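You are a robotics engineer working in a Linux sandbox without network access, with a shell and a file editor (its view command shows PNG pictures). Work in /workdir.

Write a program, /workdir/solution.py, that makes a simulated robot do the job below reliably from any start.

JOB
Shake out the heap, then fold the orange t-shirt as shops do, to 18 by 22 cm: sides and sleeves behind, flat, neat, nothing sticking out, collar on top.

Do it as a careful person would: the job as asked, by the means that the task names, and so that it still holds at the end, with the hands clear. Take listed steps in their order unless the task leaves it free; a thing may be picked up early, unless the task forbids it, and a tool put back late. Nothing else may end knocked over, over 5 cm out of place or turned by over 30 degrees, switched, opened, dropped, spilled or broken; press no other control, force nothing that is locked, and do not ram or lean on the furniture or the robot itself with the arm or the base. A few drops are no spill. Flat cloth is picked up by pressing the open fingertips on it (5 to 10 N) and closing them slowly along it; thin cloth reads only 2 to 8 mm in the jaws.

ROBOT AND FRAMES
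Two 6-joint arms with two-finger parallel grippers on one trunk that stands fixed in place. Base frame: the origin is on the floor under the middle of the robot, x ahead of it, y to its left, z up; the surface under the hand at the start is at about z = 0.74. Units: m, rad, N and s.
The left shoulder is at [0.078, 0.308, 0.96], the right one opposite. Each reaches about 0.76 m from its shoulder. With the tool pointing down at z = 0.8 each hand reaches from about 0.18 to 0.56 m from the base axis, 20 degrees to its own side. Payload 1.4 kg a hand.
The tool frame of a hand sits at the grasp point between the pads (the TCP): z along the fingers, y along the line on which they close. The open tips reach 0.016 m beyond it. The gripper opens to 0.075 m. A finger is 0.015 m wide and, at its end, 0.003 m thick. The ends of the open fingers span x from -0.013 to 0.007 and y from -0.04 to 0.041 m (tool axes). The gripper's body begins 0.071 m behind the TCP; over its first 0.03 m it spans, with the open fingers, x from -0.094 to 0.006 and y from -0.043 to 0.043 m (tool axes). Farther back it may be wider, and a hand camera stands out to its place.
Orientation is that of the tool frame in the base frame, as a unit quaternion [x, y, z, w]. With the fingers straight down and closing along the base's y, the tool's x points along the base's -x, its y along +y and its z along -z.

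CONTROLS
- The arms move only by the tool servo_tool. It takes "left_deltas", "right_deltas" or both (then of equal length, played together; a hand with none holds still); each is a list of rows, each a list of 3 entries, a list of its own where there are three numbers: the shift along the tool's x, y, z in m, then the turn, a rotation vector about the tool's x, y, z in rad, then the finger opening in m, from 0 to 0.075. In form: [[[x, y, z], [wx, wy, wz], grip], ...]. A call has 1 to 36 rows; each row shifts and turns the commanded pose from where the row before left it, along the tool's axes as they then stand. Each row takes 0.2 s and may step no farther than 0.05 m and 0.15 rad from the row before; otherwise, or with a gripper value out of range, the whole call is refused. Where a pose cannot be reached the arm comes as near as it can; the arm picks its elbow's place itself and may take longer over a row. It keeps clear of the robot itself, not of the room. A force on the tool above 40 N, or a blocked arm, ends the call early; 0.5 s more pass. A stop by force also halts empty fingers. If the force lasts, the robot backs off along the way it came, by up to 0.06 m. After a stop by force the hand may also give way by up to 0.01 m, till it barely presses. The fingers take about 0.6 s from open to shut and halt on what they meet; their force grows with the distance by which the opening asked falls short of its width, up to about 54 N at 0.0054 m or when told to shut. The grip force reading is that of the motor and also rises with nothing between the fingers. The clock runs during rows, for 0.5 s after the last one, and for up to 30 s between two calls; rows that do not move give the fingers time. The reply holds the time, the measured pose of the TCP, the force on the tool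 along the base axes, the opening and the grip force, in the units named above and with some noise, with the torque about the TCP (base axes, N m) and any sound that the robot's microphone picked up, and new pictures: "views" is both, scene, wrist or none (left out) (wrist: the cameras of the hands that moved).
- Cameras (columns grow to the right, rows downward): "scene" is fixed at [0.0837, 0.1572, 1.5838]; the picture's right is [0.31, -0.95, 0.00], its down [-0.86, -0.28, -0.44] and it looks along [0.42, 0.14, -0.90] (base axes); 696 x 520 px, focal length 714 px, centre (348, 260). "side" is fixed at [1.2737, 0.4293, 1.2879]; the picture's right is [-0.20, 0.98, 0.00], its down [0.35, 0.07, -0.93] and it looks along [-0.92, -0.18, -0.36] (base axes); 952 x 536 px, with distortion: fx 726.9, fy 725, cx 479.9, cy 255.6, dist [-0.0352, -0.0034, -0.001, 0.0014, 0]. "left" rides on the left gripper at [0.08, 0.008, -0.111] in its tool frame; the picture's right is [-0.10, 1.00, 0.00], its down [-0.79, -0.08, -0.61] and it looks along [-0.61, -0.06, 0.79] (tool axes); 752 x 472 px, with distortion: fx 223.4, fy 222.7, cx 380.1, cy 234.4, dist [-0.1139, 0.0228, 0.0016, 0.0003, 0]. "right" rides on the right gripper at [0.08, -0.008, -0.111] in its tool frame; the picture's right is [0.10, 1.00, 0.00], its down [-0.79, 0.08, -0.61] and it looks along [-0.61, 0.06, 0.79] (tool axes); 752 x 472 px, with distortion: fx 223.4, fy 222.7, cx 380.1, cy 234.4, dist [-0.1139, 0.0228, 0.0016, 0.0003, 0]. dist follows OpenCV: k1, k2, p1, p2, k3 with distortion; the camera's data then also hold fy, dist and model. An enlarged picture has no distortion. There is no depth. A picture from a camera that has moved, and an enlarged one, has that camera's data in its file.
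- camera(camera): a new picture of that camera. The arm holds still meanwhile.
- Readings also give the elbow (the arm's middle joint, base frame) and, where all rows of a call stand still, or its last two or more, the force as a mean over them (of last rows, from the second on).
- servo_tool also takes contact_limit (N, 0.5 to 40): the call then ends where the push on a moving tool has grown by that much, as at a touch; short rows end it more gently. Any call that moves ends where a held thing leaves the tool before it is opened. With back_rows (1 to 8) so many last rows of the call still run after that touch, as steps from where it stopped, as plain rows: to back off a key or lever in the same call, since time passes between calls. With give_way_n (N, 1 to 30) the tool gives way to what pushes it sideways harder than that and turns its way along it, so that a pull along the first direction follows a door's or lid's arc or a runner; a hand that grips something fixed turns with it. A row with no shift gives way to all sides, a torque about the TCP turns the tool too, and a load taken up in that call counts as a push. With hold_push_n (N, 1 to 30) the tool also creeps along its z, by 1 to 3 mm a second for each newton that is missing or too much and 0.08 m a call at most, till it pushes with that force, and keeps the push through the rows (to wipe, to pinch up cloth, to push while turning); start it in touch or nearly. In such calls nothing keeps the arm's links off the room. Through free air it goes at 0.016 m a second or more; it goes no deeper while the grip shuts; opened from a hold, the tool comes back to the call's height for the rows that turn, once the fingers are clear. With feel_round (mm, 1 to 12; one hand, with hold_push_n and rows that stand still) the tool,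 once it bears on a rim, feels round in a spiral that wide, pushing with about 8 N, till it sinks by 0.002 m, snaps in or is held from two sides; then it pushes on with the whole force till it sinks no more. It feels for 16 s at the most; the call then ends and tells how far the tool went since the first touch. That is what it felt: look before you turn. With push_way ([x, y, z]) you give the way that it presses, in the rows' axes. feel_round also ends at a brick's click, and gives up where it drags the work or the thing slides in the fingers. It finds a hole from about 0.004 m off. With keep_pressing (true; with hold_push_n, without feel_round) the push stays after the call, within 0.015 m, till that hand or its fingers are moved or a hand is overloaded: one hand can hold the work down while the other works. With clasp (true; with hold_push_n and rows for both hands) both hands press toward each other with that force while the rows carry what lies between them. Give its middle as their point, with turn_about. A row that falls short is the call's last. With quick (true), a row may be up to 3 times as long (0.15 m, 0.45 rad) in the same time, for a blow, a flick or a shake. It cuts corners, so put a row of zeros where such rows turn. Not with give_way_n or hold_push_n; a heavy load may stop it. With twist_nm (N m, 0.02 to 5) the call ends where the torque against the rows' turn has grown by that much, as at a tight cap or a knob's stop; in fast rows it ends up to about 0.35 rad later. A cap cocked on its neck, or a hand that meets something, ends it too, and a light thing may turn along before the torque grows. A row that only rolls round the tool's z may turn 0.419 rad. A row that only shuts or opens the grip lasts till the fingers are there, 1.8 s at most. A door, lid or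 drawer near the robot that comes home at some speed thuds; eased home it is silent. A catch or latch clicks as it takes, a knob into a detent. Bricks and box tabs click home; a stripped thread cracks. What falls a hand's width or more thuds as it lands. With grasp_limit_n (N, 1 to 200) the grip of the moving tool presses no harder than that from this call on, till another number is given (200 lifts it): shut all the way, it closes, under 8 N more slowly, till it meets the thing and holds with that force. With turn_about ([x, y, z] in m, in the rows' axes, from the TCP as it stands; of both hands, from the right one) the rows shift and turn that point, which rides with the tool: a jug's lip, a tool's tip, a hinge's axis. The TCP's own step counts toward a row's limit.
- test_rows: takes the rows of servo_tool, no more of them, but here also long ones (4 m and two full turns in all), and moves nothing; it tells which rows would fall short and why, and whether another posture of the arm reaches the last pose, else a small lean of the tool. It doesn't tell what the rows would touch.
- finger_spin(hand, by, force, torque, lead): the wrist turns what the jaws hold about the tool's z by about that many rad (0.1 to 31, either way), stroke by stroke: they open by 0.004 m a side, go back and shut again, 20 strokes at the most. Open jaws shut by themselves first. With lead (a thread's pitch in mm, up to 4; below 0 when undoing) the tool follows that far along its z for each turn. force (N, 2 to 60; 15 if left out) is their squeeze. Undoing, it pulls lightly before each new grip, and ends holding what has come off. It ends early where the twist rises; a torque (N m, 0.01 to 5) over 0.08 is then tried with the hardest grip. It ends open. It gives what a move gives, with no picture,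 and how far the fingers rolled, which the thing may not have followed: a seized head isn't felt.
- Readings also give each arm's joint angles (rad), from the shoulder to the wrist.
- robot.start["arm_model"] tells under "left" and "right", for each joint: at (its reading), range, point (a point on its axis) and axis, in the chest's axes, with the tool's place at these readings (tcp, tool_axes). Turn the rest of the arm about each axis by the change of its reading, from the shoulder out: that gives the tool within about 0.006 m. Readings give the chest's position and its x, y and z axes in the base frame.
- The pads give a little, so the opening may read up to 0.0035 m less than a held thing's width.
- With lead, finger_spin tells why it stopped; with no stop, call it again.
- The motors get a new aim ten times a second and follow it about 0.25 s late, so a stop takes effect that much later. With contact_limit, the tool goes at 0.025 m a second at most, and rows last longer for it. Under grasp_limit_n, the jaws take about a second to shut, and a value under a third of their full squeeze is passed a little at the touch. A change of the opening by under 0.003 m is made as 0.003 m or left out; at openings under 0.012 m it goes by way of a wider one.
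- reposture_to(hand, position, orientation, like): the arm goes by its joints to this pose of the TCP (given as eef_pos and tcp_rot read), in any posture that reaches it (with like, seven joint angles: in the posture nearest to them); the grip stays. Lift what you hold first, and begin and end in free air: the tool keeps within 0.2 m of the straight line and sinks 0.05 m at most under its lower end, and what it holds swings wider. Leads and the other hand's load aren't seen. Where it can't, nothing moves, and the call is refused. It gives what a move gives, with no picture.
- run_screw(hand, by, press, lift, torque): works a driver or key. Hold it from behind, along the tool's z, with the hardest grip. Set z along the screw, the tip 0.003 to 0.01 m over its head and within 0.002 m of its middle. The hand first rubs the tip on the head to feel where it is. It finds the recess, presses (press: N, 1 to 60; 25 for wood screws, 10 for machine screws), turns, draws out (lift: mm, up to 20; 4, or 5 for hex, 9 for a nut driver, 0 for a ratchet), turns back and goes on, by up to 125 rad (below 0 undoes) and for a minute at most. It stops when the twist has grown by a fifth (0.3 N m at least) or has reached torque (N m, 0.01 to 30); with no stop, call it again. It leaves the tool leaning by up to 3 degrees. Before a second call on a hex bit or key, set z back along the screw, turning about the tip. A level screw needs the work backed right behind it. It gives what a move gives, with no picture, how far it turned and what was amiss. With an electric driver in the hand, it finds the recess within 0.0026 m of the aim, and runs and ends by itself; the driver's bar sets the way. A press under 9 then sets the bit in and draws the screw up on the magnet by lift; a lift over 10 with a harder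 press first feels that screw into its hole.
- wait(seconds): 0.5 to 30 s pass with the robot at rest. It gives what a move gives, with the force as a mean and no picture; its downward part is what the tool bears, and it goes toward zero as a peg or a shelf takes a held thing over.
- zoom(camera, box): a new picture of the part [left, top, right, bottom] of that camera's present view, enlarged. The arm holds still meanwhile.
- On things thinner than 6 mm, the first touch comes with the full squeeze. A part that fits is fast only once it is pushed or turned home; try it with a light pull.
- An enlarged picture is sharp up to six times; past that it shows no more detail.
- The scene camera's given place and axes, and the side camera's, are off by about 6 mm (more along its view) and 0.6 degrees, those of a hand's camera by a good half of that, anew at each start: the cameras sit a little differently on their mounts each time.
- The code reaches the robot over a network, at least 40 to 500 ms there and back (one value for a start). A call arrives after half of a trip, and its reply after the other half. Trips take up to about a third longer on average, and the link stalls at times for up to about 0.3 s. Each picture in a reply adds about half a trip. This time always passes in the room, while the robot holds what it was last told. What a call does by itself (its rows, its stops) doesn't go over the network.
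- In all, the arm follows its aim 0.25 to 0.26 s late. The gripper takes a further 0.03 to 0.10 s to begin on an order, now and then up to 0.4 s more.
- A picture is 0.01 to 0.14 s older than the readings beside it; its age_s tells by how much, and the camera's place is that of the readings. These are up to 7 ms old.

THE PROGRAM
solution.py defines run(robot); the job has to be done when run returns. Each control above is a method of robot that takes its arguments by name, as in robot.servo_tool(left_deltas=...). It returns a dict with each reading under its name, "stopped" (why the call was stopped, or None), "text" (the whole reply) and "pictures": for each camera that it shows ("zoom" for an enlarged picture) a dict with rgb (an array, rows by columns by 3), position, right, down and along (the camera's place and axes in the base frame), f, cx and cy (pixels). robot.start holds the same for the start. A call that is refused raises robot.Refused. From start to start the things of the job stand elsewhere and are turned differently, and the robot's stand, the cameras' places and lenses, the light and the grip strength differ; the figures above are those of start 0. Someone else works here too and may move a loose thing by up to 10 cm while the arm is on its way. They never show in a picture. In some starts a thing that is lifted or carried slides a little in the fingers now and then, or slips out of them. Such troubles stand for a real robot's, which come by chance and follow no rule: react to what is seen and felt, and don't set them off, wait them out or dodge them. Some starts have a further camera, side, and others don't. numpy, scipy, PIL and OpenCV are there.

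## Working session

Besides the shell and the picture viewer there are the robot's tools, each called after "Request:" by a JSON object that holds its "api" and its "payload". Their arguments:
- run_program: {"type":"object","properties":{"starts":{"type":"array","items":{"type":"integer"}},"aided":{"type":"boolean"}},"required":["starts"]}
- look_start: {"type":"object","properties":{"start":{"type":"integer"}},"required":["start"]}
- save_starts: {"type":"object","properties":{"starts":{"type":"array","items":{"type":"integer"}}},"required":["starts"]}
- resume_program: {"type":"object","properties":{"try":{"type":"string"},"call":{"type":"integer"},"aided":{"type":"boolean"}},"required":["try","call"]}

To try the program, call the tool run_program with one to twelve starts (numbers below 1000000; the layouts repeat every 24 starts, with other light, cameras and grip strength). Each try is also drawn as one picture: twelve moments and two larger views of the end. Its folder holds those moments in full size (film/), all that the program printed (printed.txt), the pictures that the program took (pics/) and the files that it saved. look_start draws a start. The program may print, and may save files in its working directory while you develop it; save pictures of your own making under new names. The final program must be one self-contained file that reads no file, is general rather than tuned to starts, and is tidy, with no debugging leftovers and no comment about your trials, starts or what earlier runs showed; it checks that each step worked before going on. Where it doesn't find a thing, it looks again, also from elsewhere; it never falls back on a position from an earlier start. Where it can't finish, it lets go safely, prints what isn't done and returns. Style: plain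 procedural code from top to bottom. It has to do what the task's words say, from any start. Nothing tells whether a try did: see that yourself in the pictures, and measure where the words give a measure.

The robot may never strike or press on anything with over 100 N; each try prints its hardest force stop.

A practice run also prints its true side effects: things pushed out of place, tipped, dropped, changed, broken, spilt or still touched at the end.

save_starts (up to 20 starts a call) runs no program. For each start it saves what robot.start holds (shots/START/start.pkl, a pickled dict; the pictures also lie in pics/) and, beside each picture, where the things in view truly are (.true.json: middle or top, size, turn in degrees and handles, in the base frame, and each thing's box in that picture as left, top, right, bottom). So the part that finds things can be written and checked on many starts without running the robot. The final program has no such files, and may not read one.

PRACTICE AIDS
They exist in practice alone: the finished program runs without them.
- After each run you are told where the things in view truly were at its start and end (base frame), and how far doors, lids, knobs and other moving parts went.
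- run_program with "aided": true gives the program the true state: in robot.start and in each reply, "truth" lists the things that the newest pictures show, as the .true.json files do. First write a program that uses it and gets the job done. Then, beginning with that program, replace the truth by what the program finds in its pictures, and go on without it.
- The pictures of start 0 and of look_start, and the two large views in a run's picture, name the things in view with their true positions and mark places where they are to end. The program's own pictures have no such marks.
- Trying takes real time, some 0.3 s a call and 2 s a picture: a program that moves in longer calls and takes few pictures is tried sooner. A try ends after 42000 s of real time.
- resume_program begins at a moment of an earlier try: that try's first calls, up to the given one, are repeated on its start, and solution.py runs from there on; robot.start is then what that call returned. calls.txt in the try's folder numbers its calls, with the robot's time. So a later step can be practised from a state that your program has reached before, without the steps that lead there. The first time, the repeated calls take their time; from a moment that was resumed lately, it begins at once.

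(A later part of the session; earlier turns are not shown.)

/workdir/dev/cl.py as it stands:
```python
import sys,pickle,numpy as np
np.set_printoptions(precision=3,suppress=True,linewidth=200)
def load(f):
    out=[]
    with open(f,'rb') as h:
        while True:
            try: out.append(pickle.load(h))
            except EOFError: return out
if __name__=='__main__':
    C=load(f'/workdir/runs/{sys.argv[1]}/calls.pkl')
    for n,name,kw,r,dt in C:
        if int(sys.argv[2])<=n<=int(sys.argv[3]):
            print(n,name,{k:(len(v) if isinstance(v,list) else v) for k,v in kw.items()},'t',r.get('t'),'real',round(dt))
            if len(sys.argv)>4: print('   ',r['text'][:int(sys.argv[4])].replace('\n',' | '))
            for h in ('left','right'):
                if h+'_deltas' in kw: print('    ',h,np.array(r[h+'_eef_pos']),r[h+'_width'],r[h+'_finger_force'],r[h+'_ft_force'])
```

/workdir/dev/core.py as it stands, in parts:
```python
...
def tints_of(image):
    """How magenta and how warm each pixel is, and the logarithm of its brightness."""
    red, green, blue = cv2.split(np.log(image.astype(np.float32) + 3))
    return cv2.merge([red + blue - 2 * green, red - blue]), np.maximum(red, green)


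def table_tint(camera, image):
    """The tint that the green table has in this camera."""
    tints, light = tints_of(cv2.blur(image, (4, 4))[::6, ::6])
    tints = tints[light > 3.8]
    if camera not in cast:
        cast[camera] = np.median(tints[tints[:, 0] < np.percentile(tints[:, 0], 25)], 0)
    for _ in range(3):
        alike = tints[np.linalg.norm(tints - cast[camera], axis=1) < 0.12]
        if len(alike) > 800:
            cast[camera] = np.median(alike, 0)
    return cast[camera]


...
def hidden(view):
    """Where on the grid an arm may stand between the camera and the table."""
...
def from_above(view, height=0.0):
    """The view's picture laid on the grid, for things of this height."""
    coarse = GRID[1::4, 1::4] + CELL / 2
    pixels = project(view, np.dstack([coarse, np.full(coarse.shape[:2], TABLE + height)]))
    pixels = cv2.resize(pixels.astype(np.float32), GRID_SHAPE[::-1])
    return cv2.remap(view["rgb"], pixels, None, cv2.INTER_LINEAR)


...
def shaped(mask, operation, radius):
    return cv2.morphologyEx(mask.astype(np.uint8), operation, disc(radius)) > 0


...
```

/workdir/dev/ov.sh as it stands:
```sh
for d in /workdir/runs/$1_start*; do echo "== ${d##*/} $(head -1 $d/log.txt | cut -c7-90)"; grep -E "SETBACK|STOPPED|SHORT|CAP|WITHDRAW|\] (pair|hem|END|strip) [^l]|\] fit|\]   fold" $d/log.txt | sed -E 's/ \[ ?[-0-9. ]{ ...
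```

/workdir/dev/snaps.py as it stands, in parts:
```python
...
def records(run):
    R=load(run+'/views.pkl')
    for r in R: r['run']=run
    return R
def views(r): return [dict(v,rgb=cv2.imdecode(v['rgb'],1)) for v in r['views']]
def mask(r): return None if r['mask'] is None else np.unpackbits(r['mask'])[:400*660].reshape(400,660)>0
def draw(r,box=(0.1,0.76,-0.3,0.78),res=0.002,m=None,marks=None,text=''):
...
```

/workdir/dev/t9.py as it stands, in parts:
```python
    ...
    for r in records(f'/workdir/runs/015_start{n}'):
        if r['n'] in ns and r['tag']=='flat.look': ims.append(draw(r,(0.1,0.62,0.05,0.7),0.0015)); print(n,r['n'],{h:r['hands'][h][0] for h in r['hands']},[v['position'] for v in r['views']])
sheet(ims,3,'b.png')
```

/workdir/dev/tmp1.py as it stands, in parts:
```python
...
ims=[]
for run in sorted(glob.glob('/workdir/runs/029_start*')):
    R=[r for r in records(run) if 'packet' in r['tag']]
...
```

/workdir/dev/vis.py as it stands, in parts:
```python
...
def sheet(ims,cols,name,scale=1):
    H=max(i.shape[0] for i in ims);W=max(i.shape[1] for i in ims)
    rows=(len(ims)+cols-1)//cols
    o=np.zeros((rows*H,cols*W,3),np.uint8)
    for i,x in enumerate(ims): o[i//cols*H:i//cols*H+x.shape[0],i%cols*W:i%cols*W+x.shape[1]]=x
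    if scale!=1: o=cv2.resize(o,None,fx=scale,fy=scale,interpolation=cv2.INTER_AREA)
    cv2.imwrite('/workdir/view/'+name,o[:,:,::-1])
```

```bash
cd /workdir/dev; bash ov.sh 031 140 | grep -v -E "\] (pair|hem) "; cat > pk.py <<'E'
from snaps import *
ims=[]
for run in sorted(glob.glob('/workdir/runs/%s_start*'%sys.argv[1])):
    R=[r for r in records(run) if 'packet' in r['tag']]
    ims+=[draw(r,(0.19,0.47,-0.22,0.13),0.001) for r in R[-int(sys.argv[2]):]]
sheet(ims,int(sys.argv[3]),'a.png',1)
E
python pk.py 031 2 4
```

```text
== 031_start112  {'short': 0.102}
[37 t79.8] SHORT right hand out of reach, approached as far as the arm can: row 1 (row 1: the arm can't take that pose from this posture; sh
[40 t89.9] fit 0.0032 [0.323 0.116] 85 face_up False [10, 0, 0, 0, 0] true -1.0
[50 t117.5] fit 0.0034 [0.303 0.116] 92 face_up True [14, 131, 150, 41, 66] true 1.0
[59 t137.2] SHORT right hand out of reach, approached as far as the arm can: row 1 (row 1: the arm can't take that pose from this posture; s
[62 t147.4] fit 0.0035 [0.317 0.138] 91 face_up True [38, 0, 0, 0, 0] true -1.0
[70 t165.3] SHORT right hand out of reach, approached as far as the arm can: row 1 (row 1: the arm can't take that pose from this posture; s
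[73 t176.2] fit 0.0043 [0.316 0.111] 92 face_up True [13, 64, 91, 24, 83] true 1.0
[83 t203.4] fit 0.0065 [0.339 0.109] 96 face_up False [0, 0, 0, 0, 0] true -1.0
[95 t235.6] strip [0.34  0.132] 92 0.4107 0.1849
[101 t249.2] strip [ 0.321 -0.134] 89 0.4071 0.1872
[107 t262.7]   fold 0.2141 -0.0082 bottom 0.0097
[112 t274.6] END [0.192 0.23 ] 0.9343 True v -0.012 0.2081 open 0.26 top 0.785
== 031_start113  {'short': 0.112}
[40 t102.5] fit 0.0032 [0.319 0.145] 94 face_up False [0, 0, 0, 0, 0] true -1.0
[50 t128.5] fit 0.0043 [0.263 0.119] 91 face_up True [0, 19, 24, 8, 0] true 1.0
[60 t155.1] fit 0.0047 [0.326 0.143] 92 face_up False [0, 0, 0, 0, 0] true -1.0
[72 t186.3] strip [0.332 0.154] 91 0.4225 0.188
[78 t201.4] strip [ 0.32  -0.137] 86 0.4198 0.1897
[84 t217.5]   fold 0.2199 -0.0095 bottom 0.0068
[89 t230.5] END [0.195 0.222] 0.9513 True v 0.0002 0.2166 open 0.28 top 0.784
== 031_start114  {'short': 0.102}
[40 t89.2] fit 0.0035 [0.313 0.117] 92 face_up False [5, 0, 0, 0, 0] true -1.0
[50 t119.0] fit 0.0039 [0.286 0.12 ] 89 face_up True [0, 38, 40, 44, 52] true 1.0
[61 t144.8] fit 0.0031 [0.323 0.166] 89 face_up False [0, 0, 0, 0, 0] true -1.0
[73 t173.0] strip [0.326 0.177] 88 0.4228 0.1748
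[79 t188.0] strip [ 0.324 -0.134] 89 0.4192 0.1774
[85 t202.4]   fold 0.212 -0.0043 bottom 0.004
[90 t215.1] END [0.193 0.223] 0.9315 True v -0.0138 0.2041 open 0.27 top 0.78
== 031_start115  {'short': 0.112}
[41 t90.7] fit 0.0032 [0.292 0.151] 87 face_up False [0, 0, 0, 0, 0] true -1.0
[51 t114.3] fit 0.0041 [0.283 0.167] 85 face_up True [0, 133, 153, 0, 124] true 1.0
[61 t137.8] fit 0.0027 [0.319 0.17 ] 89 face_up False [0, 0, 0, 0, 0] true -1.0
[73 t169.1] strip [0.323 0.174] 88 0.4248 0.1807
[79 t182.9] strip [ 0.339 -0.137] 94 0.4243 0.1841
[84 t192.0] strip [ 0.337 -0.131] 92 0.4264 0.188
[90 t206.3]   fold 0.2229 -0.0017 bottom 0.008
[95 t218.4] END [0.2   0.225] 0.9437 True v -0.0034 0.2149 open 0.28 top 0.778
== 031_start116  {'short': 0.102}
[42 t98.2] fit 0.0068 [0.286 0.181] 92 face_up True [0, 585, 613, 438, 223] true 1.0
[48 t111.8] fit 0.0046 [0.255 0.16 ] 87 face_up True [0, 565, 586, 455, 319] true 1.0
[59 t142.5] fit 0.0049 [0.319 0.138] 91 face_up False [0, 0, 0, 0, 0] true -1.0
[71 t176.4] strip [0.325 0.146] 90 0.4107 0.188
[77 t190.8] strip [ 0.325 -0.132] 88 0.415 0.1911
[83 t206.1]   fold 0.2089 -0.006 bottom 0.0099
[88 t218.8] END [0.196 0.23 ] 0.9468 True v -0.0197 0.2044 open 0.27 top 0.782
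== 031_start117  {'short': 0.112}
[41 t97.5] fit 0.0058 [0.299 0.14 ] 85 face_up True [20, 435, 617, 457, 331] true 1.0
[52 t129.1] fit 0.003 [0.33  0.134] 92 face_up False [0, 0, 0, 0, 0] true -1.0
[60 t150.1] strip [0.332 0.142] 91 0.4213 0.1946
[66 t165.3] strip [ 0.327 -0.132] 87 0.4148 0.1884
[72 t181.2]   fold 0.2146 -0.005 bottom 0.006
[77 t195.0] END [0.197 0.224] 0.9541 True v -0.009 0.2098 open 0.28 top 0.778
== 031_start118  {'short': 0.102}
[38 t99.7] fit 0.0105 [0.377 0.12 ] 109 face_up True [61, 0, 0, 0, 0] true -1.0
[38 t99.7] SETBACK the shirt doesn't come to lie flat
[117 t269.4] SETBACK the shirt doesn't come to hang by its sleeves
== 031_start119  {'short': 0.112}
[18 t42.0] SHORT 
[42 t105.4] fit 0.0032 [0.309 0.168] 91 face_up True [20, 570, 586, 366, 445] true 1.0
[51 t126.6] SHORT right hand out of reach, approached as far as the arm can: row 1 (row 1: the arm can't take that pose from this posture; s
[54 t138.7] fit 0.003 [0.335 0.235] 94 face_up True [33, 0, 0, 0, 0] true -1.0
[60 t154.5] fit 0.003 [0.261 0.156] 84 face_up True [64, 0, 0, 0, 0] true -1.0
[71 t188.2] fit 0.0031 [0.32  0.213] 89 face_up True [34, 147, 164, 0, 151] true 1.0
[77 t204.0] fit 0.0032 [0.262 0.165] 78 face_up True [108, 130, 159, 0, 112] true 1.0
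[87 t236.4] fit 0.0038 [0.345 0.192] 92 face_up True [63, 0, 0, 0, 0] true -1.0
[93 t252.4] fit 0.0041 [0.291 0.129] 85 face_up True [68, 0, 0, 0, 0] true -1.0
[101 t279.8] SETBACK the shirt doesn't come to lie flat
== 031_start120  {'short': 0.102}
[42 t98.3] fit 0.0071 [0.302 0.145] 92 face_up True [0, 526, 525, 310, 499] true 1.0
[52 t128.5] fit 0.0049 [0.309 0.13 ] 89 face_up False [5, 0, 0, 0, 0] true -1.0
[64 t163.6] strip [0.338 0.128] 92 0.4241 0.1877
[70 t178.6] strip [ 0.328 -0.12 ] 88 0.4092 0.1927
[76 t194.1]   fold 0.2106 -0.0004 bottom -0.002
[81 t207.3] END [0.208 0.22 ] 0.9295 True v -0.0036 0.2105 open 0.29 top 0.784
[81 t207.3] SETBACK the packet is not neat, or at 0.21 by 0.22 m not of the right size
== 031_start121  {'short': 0.112}
[40 t96.1] fit 0.0035 [0.309 0.118] 85 face_up False [0, 0, 0, 0, 0] true -1.0
[50 t125.8] fit 0.0032 [0.301 0.123] 89 face_up True [5, 95, 130, 76, 108] true 1.0
[60 t150.4] fit 0.0028 [0.322 0.133] 89 face_up False [0, 0, 0, 0, 0] true -1.0
[72 t179.9] strip [0.333 0.134] 89 0.4229 0.1861
[78 t194.2] strip [ 0.332 -0.128] 90 0.4223 0.1847
[84 t209.4]   fold 0.22 -0.0012 bottom -0.0001
[89 t222.5] END [0.188 0.228] 0.9766 True v -0.0041 0.216 open 0.28 top 0.783
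== 031_start122  {'short': 0.102}
[39 t86.5] fit 0.0041 [0.282 0.172] 84 face_up False [0, 0, 0, 0, 0] true -1.0
[50 t115.6] fit 0.0042 [0.278 0.191] 87 face_up True [27, 104, 130, 0, 102] true 1.0
[60 t143.4] fit 0.0033 [0.33  0.187] 89 face_up False [8, 0, 0, 0, 0] true -1.0
[72 t170.8] strip [0.347 0.196] 90 0.4231 0.18
[78 t184.8] strip [ 0.328 -0.13 ] 92 0.4177 0.1845
[84 t198.6]   fold 0.2158 -0.0026 bottom 0.004
[89 t211.1] END [0.192 0.22 ] 0.9559 True v -0.0039 0.2107 open 0.27 top 0.778
== 031_start123  {'short': 0.112}
[41 t99.3] fit 0.0061 [0.28  0.186] 82 face_up True [0, 474, 503, 379, 393] true 1.0
[52 t125.3] fit 0.0032 [0.337 0.208] 92 face_up False [0, 0, 0, 0, 0] true -1.0
[64 t155.3] strip [0.346 0.22 ] 92 0.4236 0.1905
[70 t171.0] strip [ 0.319 -0.134] 87 0.4204 0.1922
[76 t186.5]   fold 0.2207 -0.0101 bottom 0.0059
[81 t199.7] END [0.196 0.218] 0.9732 True v 0.0019 0.215 open 0.28 top 0.782
```

View /workdir/view/a.png

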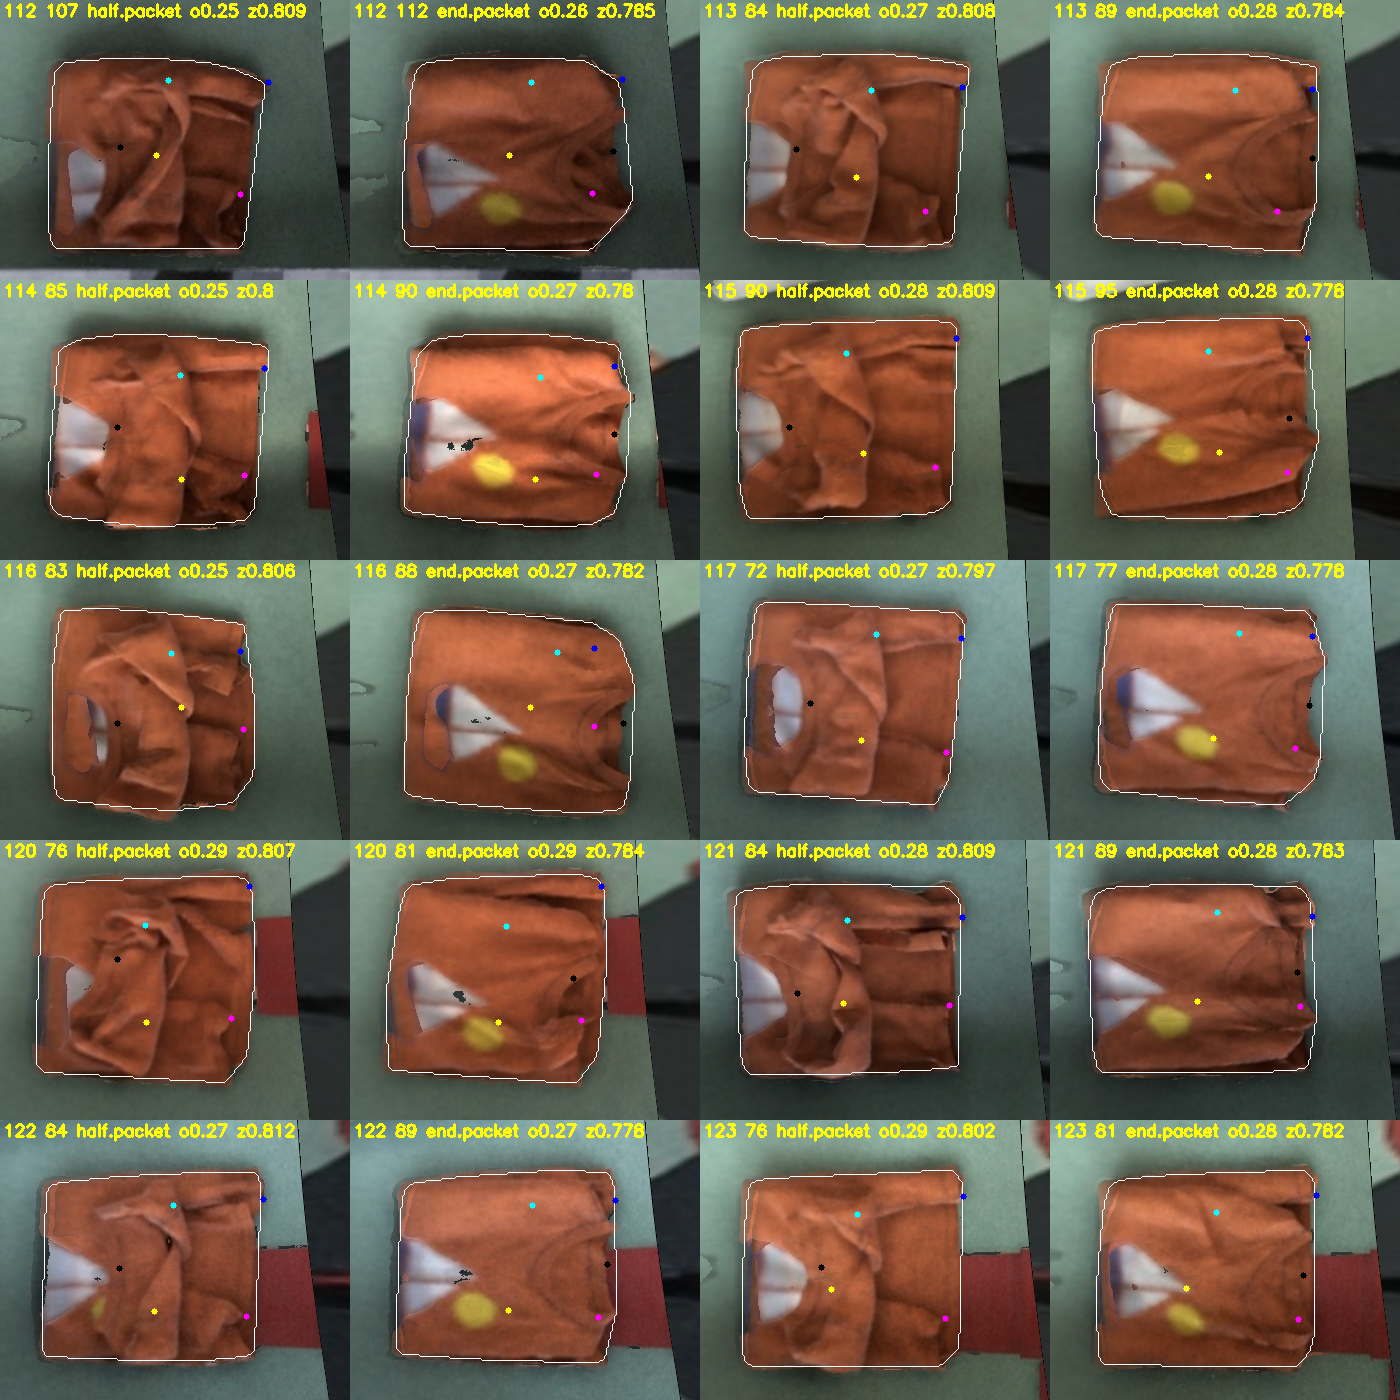

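```bash
cd /workdir/dev; grep -h SHORT ../runs/031*/log.txt | cut -c1-260; python cl.py 031_start119 18 18 3000 | grep -o ".\{100\}out of reach.\{200\}"; grep -h RENEW ../runs/031*/log.txt | wc -l;  grep RENEW ../runs/031*/log.txt | cut -c14-110 | head -20; for d in ../runs/031*; do echo ${d: -3} $(grep -B1 -m2 "\] strip \[" $d/log.txt | grep profile | sed -E 's/.*profile//'); done; cat > tmp2.py <<'E'
from snaps import *
from core import *
ims=[]
for run,n in (('112',62),('119',60),('119',77),('118',38),('113',50),('114',50)):
    r=[r for r in records('/workdir/runs/031_start'+run) if r['n']==n and 'look' in r['tag']][0]
    m=mask(r); inside=shaped(shaped(m, cv2.MORPH_CLOSE, 0.04),cv2.MORPH_ERODE,0.016)
    for view in views(r)[:3]:
        im=from_above(view,0.01); tints, light = tints_of(cv2.GaussianBlur(im, (0, 0), 0.7))
        magenta, warmth = cv2.split(tints - view["table_tint"])
        lit = inside & (light > 3.6)
        yellow = shaped(lit & (warmth > 0.45) & (magenta < 0.15), cv2.MORPH_OPEN, 0.002)
        blue = shaped(lit & (warmth < 0.0) & (magenta > 0.4), cv2.MORPH_OPEN, 0.002)
        im=im.copy(); im[yellow]=(0,255,0); im[blue]=(255,0,255)
        im=np.ascontiguousarray(im[60:290,230:540][::-1,::-1]); cv2.putText(im,f"{run} {n} {view['camera']} {yellow.sum()} {blue.sum()}",(3,16),0,0.55,(255,255,0),2); ims.append(im)
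sheet(ims,6,'a.png',1)
E
python tmp2.py
```

```text
[37 t79.8] SHORT right hand out of reach, approached as far as the arm can: row 1 (row 1: the arm can't take that pose from this posture; short by 0.0 m and 0.052 rad)
[59 t137.2] SHORT right hand out of reach, approached as far as the arm can: row 1 (row 1: the arm can't take that pose from this posture; short by 0.0 m and 0.052 rad)
[70 t165.3] SHORT right hand out of reach, approached as far as the arm can: row 1 (row 1: the arm can't take that pose from this posture; short by 0.0 m and 0.052 rad)
[18 t42.0] SHORT 
[51 t126.6] SHORT right hand out of reach, approached as far as the arm can: row 1 (row 1: the arm can't take that pose from this posture; short by 0.0 m and 0.07 rad)
.815, -0.581, 0.0, 1.646, 1.515, 0.778, -2.033] | left_elbow: [-0.0261, 0.2088, 1.1811] | left hand out of reach, approached as far as the arm can: row 4 (row 4: joint 6 at its end (1 is at the shoulder); short by 0.013 m and 0.0 rad) | right_eef_pos: [0.254, -0.1155, 1.2036] | right_tcp_rot: [-0.575, 0.716, 0.
34
tart112/log.txt:[39 t88.3]   RENEW right [ 0.    -0.007 -0.013] 0.0525
tart112/log.txt:[41 t92.7]   RENEW right [-0.003 -0.003  0.014] 0.0177
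tart112/log.txt:[49 t115.9]   RENEW right [ 0.001  0.004 -0.01 ] 0.0245
tart112/log.txt:[61 t145.8]   RENEW right [-0.005 -0.015 -0.007] 0.0573
tart112/log.txt:[72 t174.5]   RENEW right [-0.004 -0.012 -0.009] 0.0565
tart112/log.txt:[74 t178.9]   RENEW right [-0.001  0.004  0.012] 0.0194
tart112/log.txt:[82 t201.8]   RENEW right [-0.001  0.007 -0.012] 0.0205
tart112/log.txt:[88 t221.0]   RENEW right [ 0.003 -0.007  0.008] 0.0128
tart113/log.txt:[59 t153.0]   RENEW left [-0.003  0.001 -0.007] 0.0103
tart113/log.txt:[65 t169.8]   RENEW left [ 0.005 -0.003  0.008] 0.0167
tart114/log.txt:[49 t117.3]   RENEW right [-0.006  0.002 -0.006] 0.0029
tart114/log.txt:[60 t143.1]   RENEW right [ 0.007 -0.002  0.003] 0.0102
tart114/log.txt:[67 t159.8]   RENEW right [-0.006  0.004  0.003] 0.0091
tart114/log.txt:[85 t202.4]   RENEW left [ 0.005 -0.004 -0.004] 0.0089
tart114/log.txt:[85 t202.4]   RENEW right [ 0.003 -0.01  -0.002] 0.0088
tart116/log.txt:[65 t162.5]   RENEW left [-0.001  0.006 -0.004] 0.006
tart116/log.txt:[66 t165.3]   RENEW left [ 0.006 -0.007  0.009] 0.0119
tart116/log.txt:[71 t176.4]   RENEW left [-0.     0.003 -0.006] 0.007
tart119/log.txt:[7 t23.4]   RENEW left [ 0.005 -0.005  0.002] 0.0098
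tart119/log.txt:[32 t75.9]   RENEW left [0.016 0.002 0.004] 0.0109
112 [-0.004 0.412] [-0.084 -0.087 -0.09 -0.092 -0.092 -0.09 -0.084 0.077 0.091 0.097 0.092 0.088 0.089 0.087] [-0.008 0.407] [-0.089 -0.092 -0.095 -0.097 -0.094 -0.091 -0.085 0.086 0.094 0.095 0.089 0.086 0.089 0.088]
113 [-0.004 0.424] [-0.094 -0.094 -0.095 -0.095 -0.094 -0.088 -0.086 0.094 0.096 0.093 0.089 0.085 0.086 0.089] [-0.006 0.421] [-0.09 -0.096 -0.097 -0.096 -0.093 -0.089 -0.086 0.094 0.095 0.09 0.086 0.084 0.086 0.088]
114 [-0.003 0.423] [-0.08 -0.083 -0.083 -0.082 -0.082 -0.085 -0.085 0.074 0.085 0.091 0.092 0.088 0.088 0.083] [-0.011 0.421] [-0.085 -0.087 -0.088 -0.086 -0.085 -0.086 -0.084 0.079 0.089 0.092 0.09 0.087 0.086 0.087]
115 [-0.007 0.426] [-0.085 -0.084 -0.086 -0.087 -0.087 -0.087 -0.088 0.078 0.086 0.094 0.094 0.093 0.091 0.086] [-0.007 0.426] [-0.086 -0.09 -0.094 -0.092 -0.092 -0.088 -0.086 0.08 0.09 0.092 0.092 0.092 0.09 0.086]
116 [-0.004 0.418] [-0.087 -0.089 -0.089 -0.089 -0.089 -0.091 -0.089 0.069 0.093 0.099 0.101 0.097 0.093 0.089] [-0.004 0.42 ] [-0.093 -0.094 -0.093 -0.092 -0.091 -0.091 -0.088 0.089 0.095 0.099 0.099 0.095 0.091 0.089]
117 [-0.003 0.423] [-0.1 -0.099 -0.094 -0.089 -0.086 -0.083 -0.082 0.1 0.097 0.093 0.09 0.084 0.083 0.082] [-0.006 0.417] [-0.093 -0.095 -0.097 -0.092 -0.087 -0.085 -0.083 0.09 0.095 0.093 0.092 0.087 0.084 0.082]
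118
119
120 [-0.001 0.423] [-0.093 -0.096 -0.093 -0.092 -0.089 -0.085 -0.08 0.089 0.096 0.094 0.089 0.085 0.083 0.081] [-0.009 0.409] [-0.099 -0.096 -0.094 -0.092 -0.089 -0.083 -0.079 0.101 0.096 0.092 0.089 0.087 0.083 0.08 ]
121 [-0.005 0.427] [-0.083 -0.084 -0.085 -0.086 -0.087 -0.089 -0.092 0.089 0.089 0.099 0.098 0.097 0.093 0.089] [-0.01 0.422] [-0.088 -0.092 -0.093 -0.091 -0.091 -0.09 -0.088 0.096 0.093 0.093 0.093 0.091 0.092 0.09 ]
122 [-0.004 0.424] [-0.088 -0.088 -0.088 -0.085 -0.083 -0.082 -0.082 0.078 0.09 0.092 0.092 0.087 0.082 0.086] [-0.01 0.419] [-0.09 -0.093 -0.091 -0.089 -0.086 -0.084 -0.08 0.092 0.094 0.093 0.091 0.086 0.082 0.081]
123 [-0.003 0.424] [-0.096 -0.095 -0.095 -0.093 -0.088 -0.088 -0.085 0.091 0.097 0.095 0.094 0.09 0.087 0.083] [-0.004 0.422] [-0.098 -0.097 -0.098 -0.096 -0.092 -0.088 -0.084 0.096 0.097 0.094 0.091 0.09 0.087 0.086]
```

View /workdir/view/a.png

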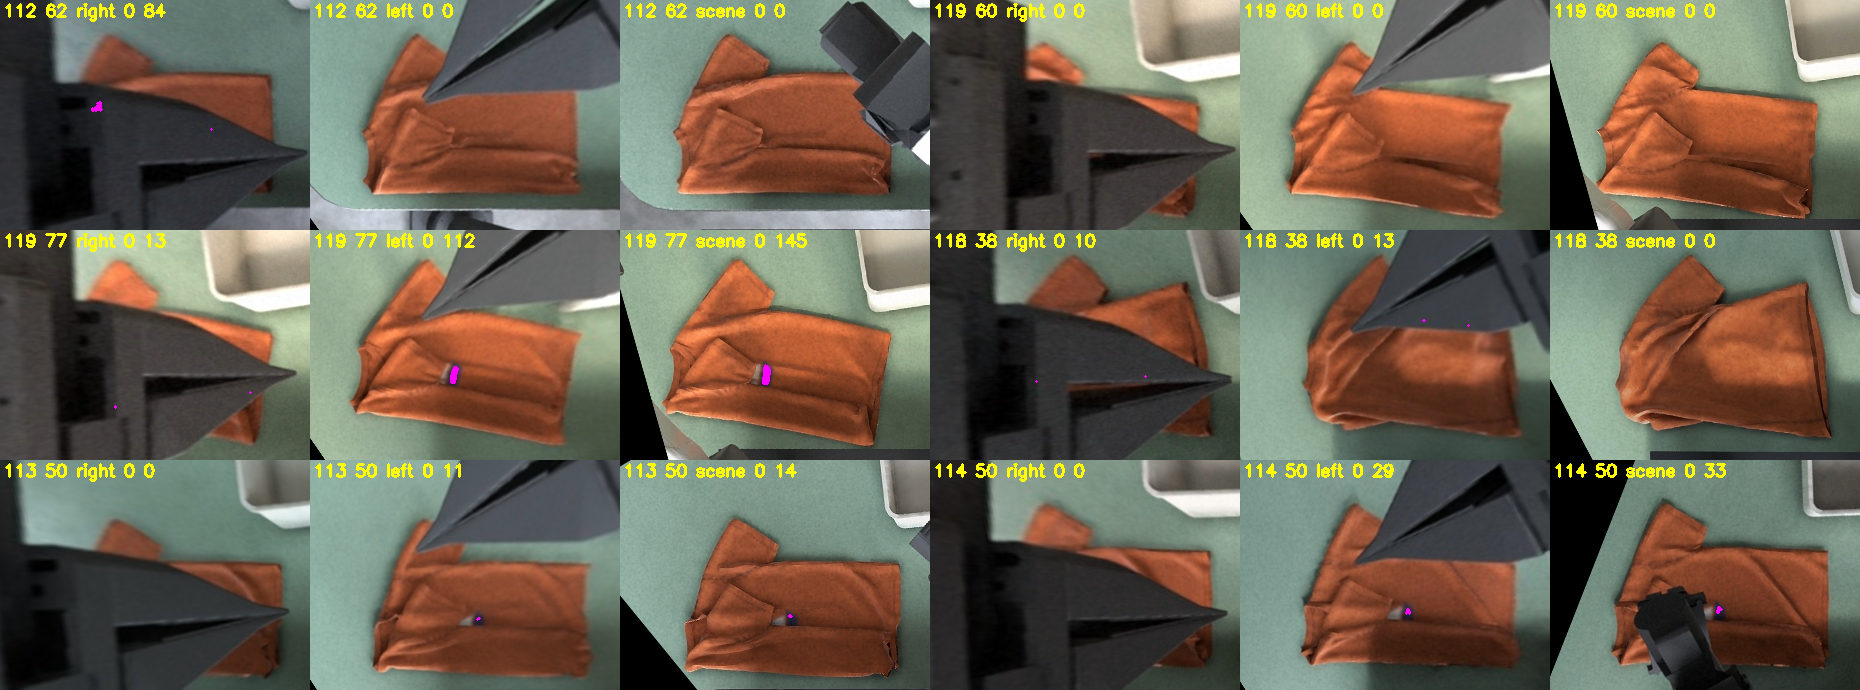

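```bash
cd /workdir/dev; cat > tmp2.py <<'E'
from snaps import *
from core import *
for run in sorted(glob.glob('/workdir/runs/031_start*')+glob.glob('/workdir/runs/029_start*')):
  out=[]
  for r in records(run):
    if r['tag']!='flat.look': continue
    m=mask(r); inside=shaped(shaped(m, cv2.MORPH_CLOSE, 0.04),cv2.MORPH_ERODE,0.016); c=r['marks']; up=np.cross(c[1]-c[0],c[4]-c[0])[2]>0; cs=[]
    for view in views(r):
        im=from_above(view,0.01); tints, light = tints_of(cv2.GaussianBlur(im, (0, 0), 0.7))
        magenta, warmth = cv2.split(tints - view["table_tint"])
        lit = inside & (light > 3.6) & ~hidden(view)
        yellow = shaped(lit & (warmth > 0.45) & (magenta < 0.15), cv2.MORPH_OPEN, 0.002)
        blue = shaped(lit & (warmth < 0.0) & (magenta > 0.4), cv2.MORPH_OPEN, 0.002)
        cs.append(int(yellow.sum()+blue.sum()))
    out.append(('U' if up else 'd')+str(cs).replace(' ',''))
  print(run[-3:],*out)
E
python tmp2.py; python - <<'E'
from cl import *
for run,ns in (('031_start112',(35,36,37)),('031_start119',(50,51)),('031_start113',(36,37,38))):
    for n,name,kw,r,dt in load(f'/workdir/runs/{run}/calls.pkl'):
        if n in ns: print(run,n,len(kw.get('right_deltas',[])),np.array(r['right_eef_pos']),np.array(r['right_joint angles']),r['right_width'])
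import pickle; S=pickle.load(open('/workdir/runs/031_start112/start.pkl','rb')); print([j['range'] for j in S['arm_model']['right']['joints']] if 'joints' in S['arm_model']['right'] else S['arm_model']['right'].keys())
E
```

```text
100 U[0,604,0,286,602] U[0,534,0,379,581] d[0,0,0,0,0] U[0,124,0,0,164] d[0,0,0,0,0]
101 d[0,0,0,0,0] U[0,88,113,0,99] d[0,0,0,0,0]
102 d[0,0,0,0,0] U[0,147,10,0,198] d[0,0,0,0,0]
103 U[0,401,569,0,0] d[0,0,0,0,0] U[0,391,393,78,388]
104 U[0,530,529,0,515] d[0,0,0,0,0]
105 U[11,526,534,0,429] d[0,0,0,0,0]
106 d[0,0,0,0,0] U[0,70,100,9,88] d[0,0,0,0,0]
107 d[0,0,0,0,0] U[0,97,138,0,57] d[0,0,0,0,0]
108 d[0,0,0,0,0] U[0,78,109,0,19] d[0,0,0,0,0]
109 d[0,0,0,0,0] U[0,61,93,0,69] d[0,0,0,0,0] U[0,90,140,0,119]
110
111 d[0,0,0,0,0] U[0,205,194,0,106] d[0,0,0,0,0] U[0,545,542,203,474] d[0,0,0,0,0]
112 d[0,0,0,0,0] U[0,112,135,0,61] d[0,0,0,0,0] U[0,57,82,0,78] d[0,0,0,0,0]
113 d[0,0,0,0,0] U[0,11,14,0,0] d[0,0,0,0,0]
114 d[0,0,0,0,0] U[0,29,0,0,50] d[0,0,0,0,0]
115 d[0,0,0,0,0] U[0,108,125,0,124] d[0,0,0,0,0]
116 U[0,587,354,0,232] U[0,562,585,0,327] d[0,0,0,0,0]
117 U[0,429,620,0,343] d[0,0,0,0,0]
118 d[0,0,0,0,0]
119 U[0,573,367,0,452] d[0,0,0,0,0] d[0,0,0,0,0] U[0,129,154,0,140] U[0,112,145,0,101] d[0,0,0,0,0] d[0,0,0,0,0]
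120 U[0,522,516,0,497] d[0,0,0,0,0]
121 d[0,0,0,0,0] U[0,70,124,0,106] d[0,0,0,0,0]
122 d[0,0,0,0,0] U[0,89,0,0,99] d[0,0,0,0,0]
123 U[0,473,484,0,391] d[0,0,0,0,0]
031_start112 35 2 [0.399 0.126 1.171] [ 0.909  0.33   0.     1.094  0.546  1.545 -0.236] 0.0022
031_start112 36 24 [0.23  0.156 0.768] [1.208 1.225 0.    0.744 1.121 1.566 0.056] 0.0022
031_start112 37 3 [0.231 0.158 0.768] [1.208 1.222 0.    0.745 1.11  1.569 0.058] 0.0162
031_start119 50 21 [0.251 0.25  0.779] [1.229 1.21  0.    0.756 0.723 1.566 0.077] 0.0025
031_start119 51 3 [0.251 0.251 0.778] [1.229 1.208 0.    0.766 0.709 1.567 0.079] 0.0165
031_start113 36 2 [0.4   0.1   1.164] [ 0.866  0.302  0.     1.103  0.639  1.503 -0.251] 0.0022
031_start113 37 23 [0.233 0.159 0.771] [1.208 1.225 0.    0.724 1.124 1.578 0.056] 0.0022
031_start113 38 3 [0.224 0.117 0.811] [1.194 1.005 0.    1.004 1.126 1.576 0.044] 0.0403
dict_keys(['at', 'range', 'point', 'axis', 'slides', 'tcp', 'tool_axes'])
```

```bash
cd /workdir/dev; grep -v -E "stretch|pinch (left|right)" ../runs/031_start118/log.txt | sed -E 's/ +/ /g' | cut -c1-215 | sed -n '4,80p'
```

```text
[7 t22.6] ends look [0, 44, 114] area 0.0493 open 0.35 top 0.813 [ 0.293 0.258 0.743 0.365 0.202 0.741 0.361 -0.014 0.744 0.353 0.337 0.741 0.476 0.147 0.742]
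[9 t29.3] closed left bite 0.028 0.009 head 14 tilt 0.04 off 0 lag [ 3.107 -2.894 16.908] 10.4 w 0.0023 52.3
[9 t29.3] closed right bite 0.028 0.009 head -3 tilt 0.12 off 0 lag [ 4.712 5.977 13.487] 5.5 w 0.0025 52.1
[16 t41.4] settled pair open 0.15 top 1.184 [ 0.345 0.269 0.886 0.355 -0.03 0.9 0.358 -0.106 1.161 0.349 0.371 1.163 0.35 0.135 1.066]
[17 t44.4] pair [(3, 0.025), (2, 0.031)] 0.4717 open 0.48 top 0.874 [ 0.285 0.271 0.742 0.296 -0.036 0.744 0.481 -0.106 0.85 0.47 0.362 0.849 0.449 0.127 0.759]
[20 t52.5] closed left bite 0.028 0.009 head -88 tilt 0.28 off 0 lag [19.974 1.788 14.547] 17.9 w 0.0025 52.0
[20 t52.5] closed right bite 0.028 0.009 head 92 tilt 0.28 off 0 lag [11.185 7.821 15.601] 6.4 w 0.0023 51.5
[25 t61.5] settled hem open 0.13 top 1.28 [ 0.327 0.259 1.259 0.304 0.006 1.216 0.333 -0.001 0.897 0.324 0.278 0.924 0.318 0.151 0.84 ]
[26 t64.9] hem [(0, 0.017), (1, 0.048)] 0.2564 open 0.5 top 0.962 [ 0.491 0.253 0.949 0.484 0.029 0.925 0.311 -0.039 0.744 0.396 0.278 0.741 0.223 0.163 0.745]
[29 t73.0] closed left bite 0.028 0.009 head -36 tilt 0.2 off 0 lag [ 2.646 2.872 18.517] 9.0 w 0.0038 42.0
[30 t74.6] place [0.31 0.13] 89.9544 0.0001
[34 t83.5] settled long open 0.22 top 1.291 [0.491 0.237 0.959 0.414 0.167 1.156 0.4 0.469 1.186 0.447 0.511 0.943 0.377 0.531 1.195]
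[34 t83.5] spread 0.3737
[35 t89.2] laid 0.3737 [('left', array([0.258, 0.513, 0.763]), 0.0034), ('right', array([0.229, 0.155, 0.77 ]), 0.002)] open 0.71 top 0.775 [0.489 0.184 0.751 0.251 0.166 0.744 0.289 0.447 0.741 0.567 0.408 0.742 0.
[38 t99.7] flat look [62, 70, 0, 57, 88] area 0.1146 open 0.76 top 0.773 [0.482 0.162 0.753 0.239 0.128 0.745 0.279 0.441 0.741 0.562 0.406 0.741 0.347 0.541 0.742]
[38 t99.7] fit 0.0105 [0.377 0.12 ] 109 face_up True [61, 0, 0, 0, 0] true -1.0
[38 t99.7] profile [0.004 0.424] [-0.071 -0.152 -0.124 -0.093 -0.06 -0.044 -0.035 0.152 0.154 0.159 0.275 0.252 0.218 0.167]
[38 t99.7] SETBACK the shirt doesn't come to lie flat
[44 t115.1] setback look [58, 85, 0, 62, 87] area 0.1145 open 0.76 top 0.773 [0.482 0.162 0.753 0.239 0.128 0.745 0.279 0.441 0.741 0.562 0.406 0.741 0.347 0.541 0.742]
[46 t121.2] closed left bite 0.028 0.009 head 4 tilt 0.04 off 0 lag [ 0.189 -0.134 17.905] 8.7 w 0.0023 52.2
[49 t129.4] settled tail1 open 0.1 top 1.348 [0.332 0.052 0.893 0.28 0.077 0.912 0.333 0.185 1.128 0.415 0.106 1.088 0.336 0.12 1.335]
[51 t135.3] tail2 look [0, 69] area 0.0474 open 0.31 top 0.854 [0.376 0.106 0.746 0.284 0.161 0.75 0.302 0.449 0.741 0.415 0.304 0.741 0.342 0.469 0.835]
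[53 t141.0] closed right bite 0.028 0.009 head 35 tilt 0.28 off 0 lag [ 3.849 12.163 18.981] 5.0 w 0.0022 51.8
[60 t151.6] settled pair open 0.17 top 1.179 [ 0.326 -0.108 1.177 0.328 0.027 0.912 0.348 0.351 0.96 0.372 0.156 0.983 0.343 0.346 1.164]
[61 t154.7] pair [(4, 0.035), (0, 0.006)] 0.4722 open 0.4 top 0.871 [ 0.46 -0.107 0.871 0.284 0.014 0.743 0.35 0.341 0.745 0.428 0.145 0.741 0.47 0.341 0.845]
[61 t154.7] -> right
[64 t162.3] closed right bite 0.028 0.009 head 109 tilt 0.04 off 0 lag [ 7.78 4.658 12.566] 4.5 w 0.0027 46.3
[70 t171.9] settled pair open 0.16 top 1.179 [ 0.35 -0.017 0.896 0.332 -0.09 1.162 0.301 0.219 1.023 0.382 0.325 0.907 0.338 0.345 1.164]
[71 t174.9] pair [(4, 0.026), (1, 0.017)] 0.4499 open 0.41 top 0.868 [ 0.334 -0.027 0.742 0.458 -0.092 0.855 0.38 0.218 0.755 0.352 0.293 0.741 0.463 0.337 0.849]
[71 t174.9] -> left
[74 t182.3] closed left bite 0.028 0.009 head -95 tilt 0.04 off 0 lag [19.465 2.351 15.656] 12.6 w 0.0034 46.2
[80 t191.8] settled pair open 0.24 top 1.184 [ 0.324 0.119 0.988 0.334 -0.106 1.167 0.406 0.08 0.907 0.333 0.361 1.145 0.345 0.29 0.991]
[81 t195.0] pair [(3, 0.037), (1, 0.016)] 0.4725 open 0.31 top 0.871 [ 0.362 0.109 0.764 0.46 -0.103 0.856 0.373 0.079 0.741 0.448 0.353 0.836 0.366 0.285 0.746]
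[81 t195.0] -> right
[84 t202.5] closed right bite 0.028 0.009 head 118 tilt 0.04 off 0 lag [ 7.629 5.289 16.609] 4.1 w 0.0025 52.1
[91 t213.4] settled pair open 0.16 top 1.183 [ 0.381 0.205 0.936 0.321 0.013 0.888 0.323 -0.061 1.148 0.329 0.326 1.147 0.315 0.166 1.08 ]
[92 t216.5] pair [(3, 0.034), (2, 0.04)] 0.4091 open 0.34 top 0.877 [ 0.381 0.19 0.742 0.299 0.009 0.749 0.44 -0.067 0.835 0.447 0.318 0.842 0.43 0.156 0.766]
[92 t216.5] -> left
[95 t224.2] closed left bite 0.028 0.009 head -116 tilt 0.04 off 0 lag [20.338 -5.268 16.242] 10.8 w 0.0031 52.0
[102 t235.4] settled pair open 0.17 top 1.186 [ 0.311 0.393 1.103 0.3 0.218 1.048 0.311 -0.058 1.156 0.357 0.23 0.837 0.386 0.02 0.957]
[103 t238.4] pair [(0, 0.099), (2, 0.034)] 0.423 open 0.42 top 0.876 [ 0.437 0.393 0.79 0.408 0.217 0.753 0.436 -0.058 0.853 0.235 0.228 0.742 0.367 0.021 0.742]
[103 t238.4] -> right
[106 t246.7] closed right bite 0.028 0.009 head 109 tilt 0.2 off 0 lag [ 5.419 10.071 20.272] 5.4 w 0.0022 51.9
[113 t257.9] settled pair open 0.19 top 1.184 [ 0.321 0.303 1.102 0.367 0.32 1.04 0.326 0.154 0.8 0.295 -0.037 1.152 0.309 -0.035 0.986]
[114 t260.9] pair [(0, 0.085), (3, 0.053)] 0.3877 open 0.47 top 0.874 [ 0.423 0.294 0.795 0.478 0.291 0.746 0.245 0.158 0.741 0.422 -0.035 0.842 0.357 -0.053 0.747]
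[114 t260.9] -> left
[117 t269.4] closed left bite 0.028 0.009 head 64 tilt 0.28 off 0 lag [ 12.315 -15.557 16.269] 12.5 w 0.0031 45.6
[117 t269.4] SETBACK the shirt doesn't come to hang by its sleeves
```

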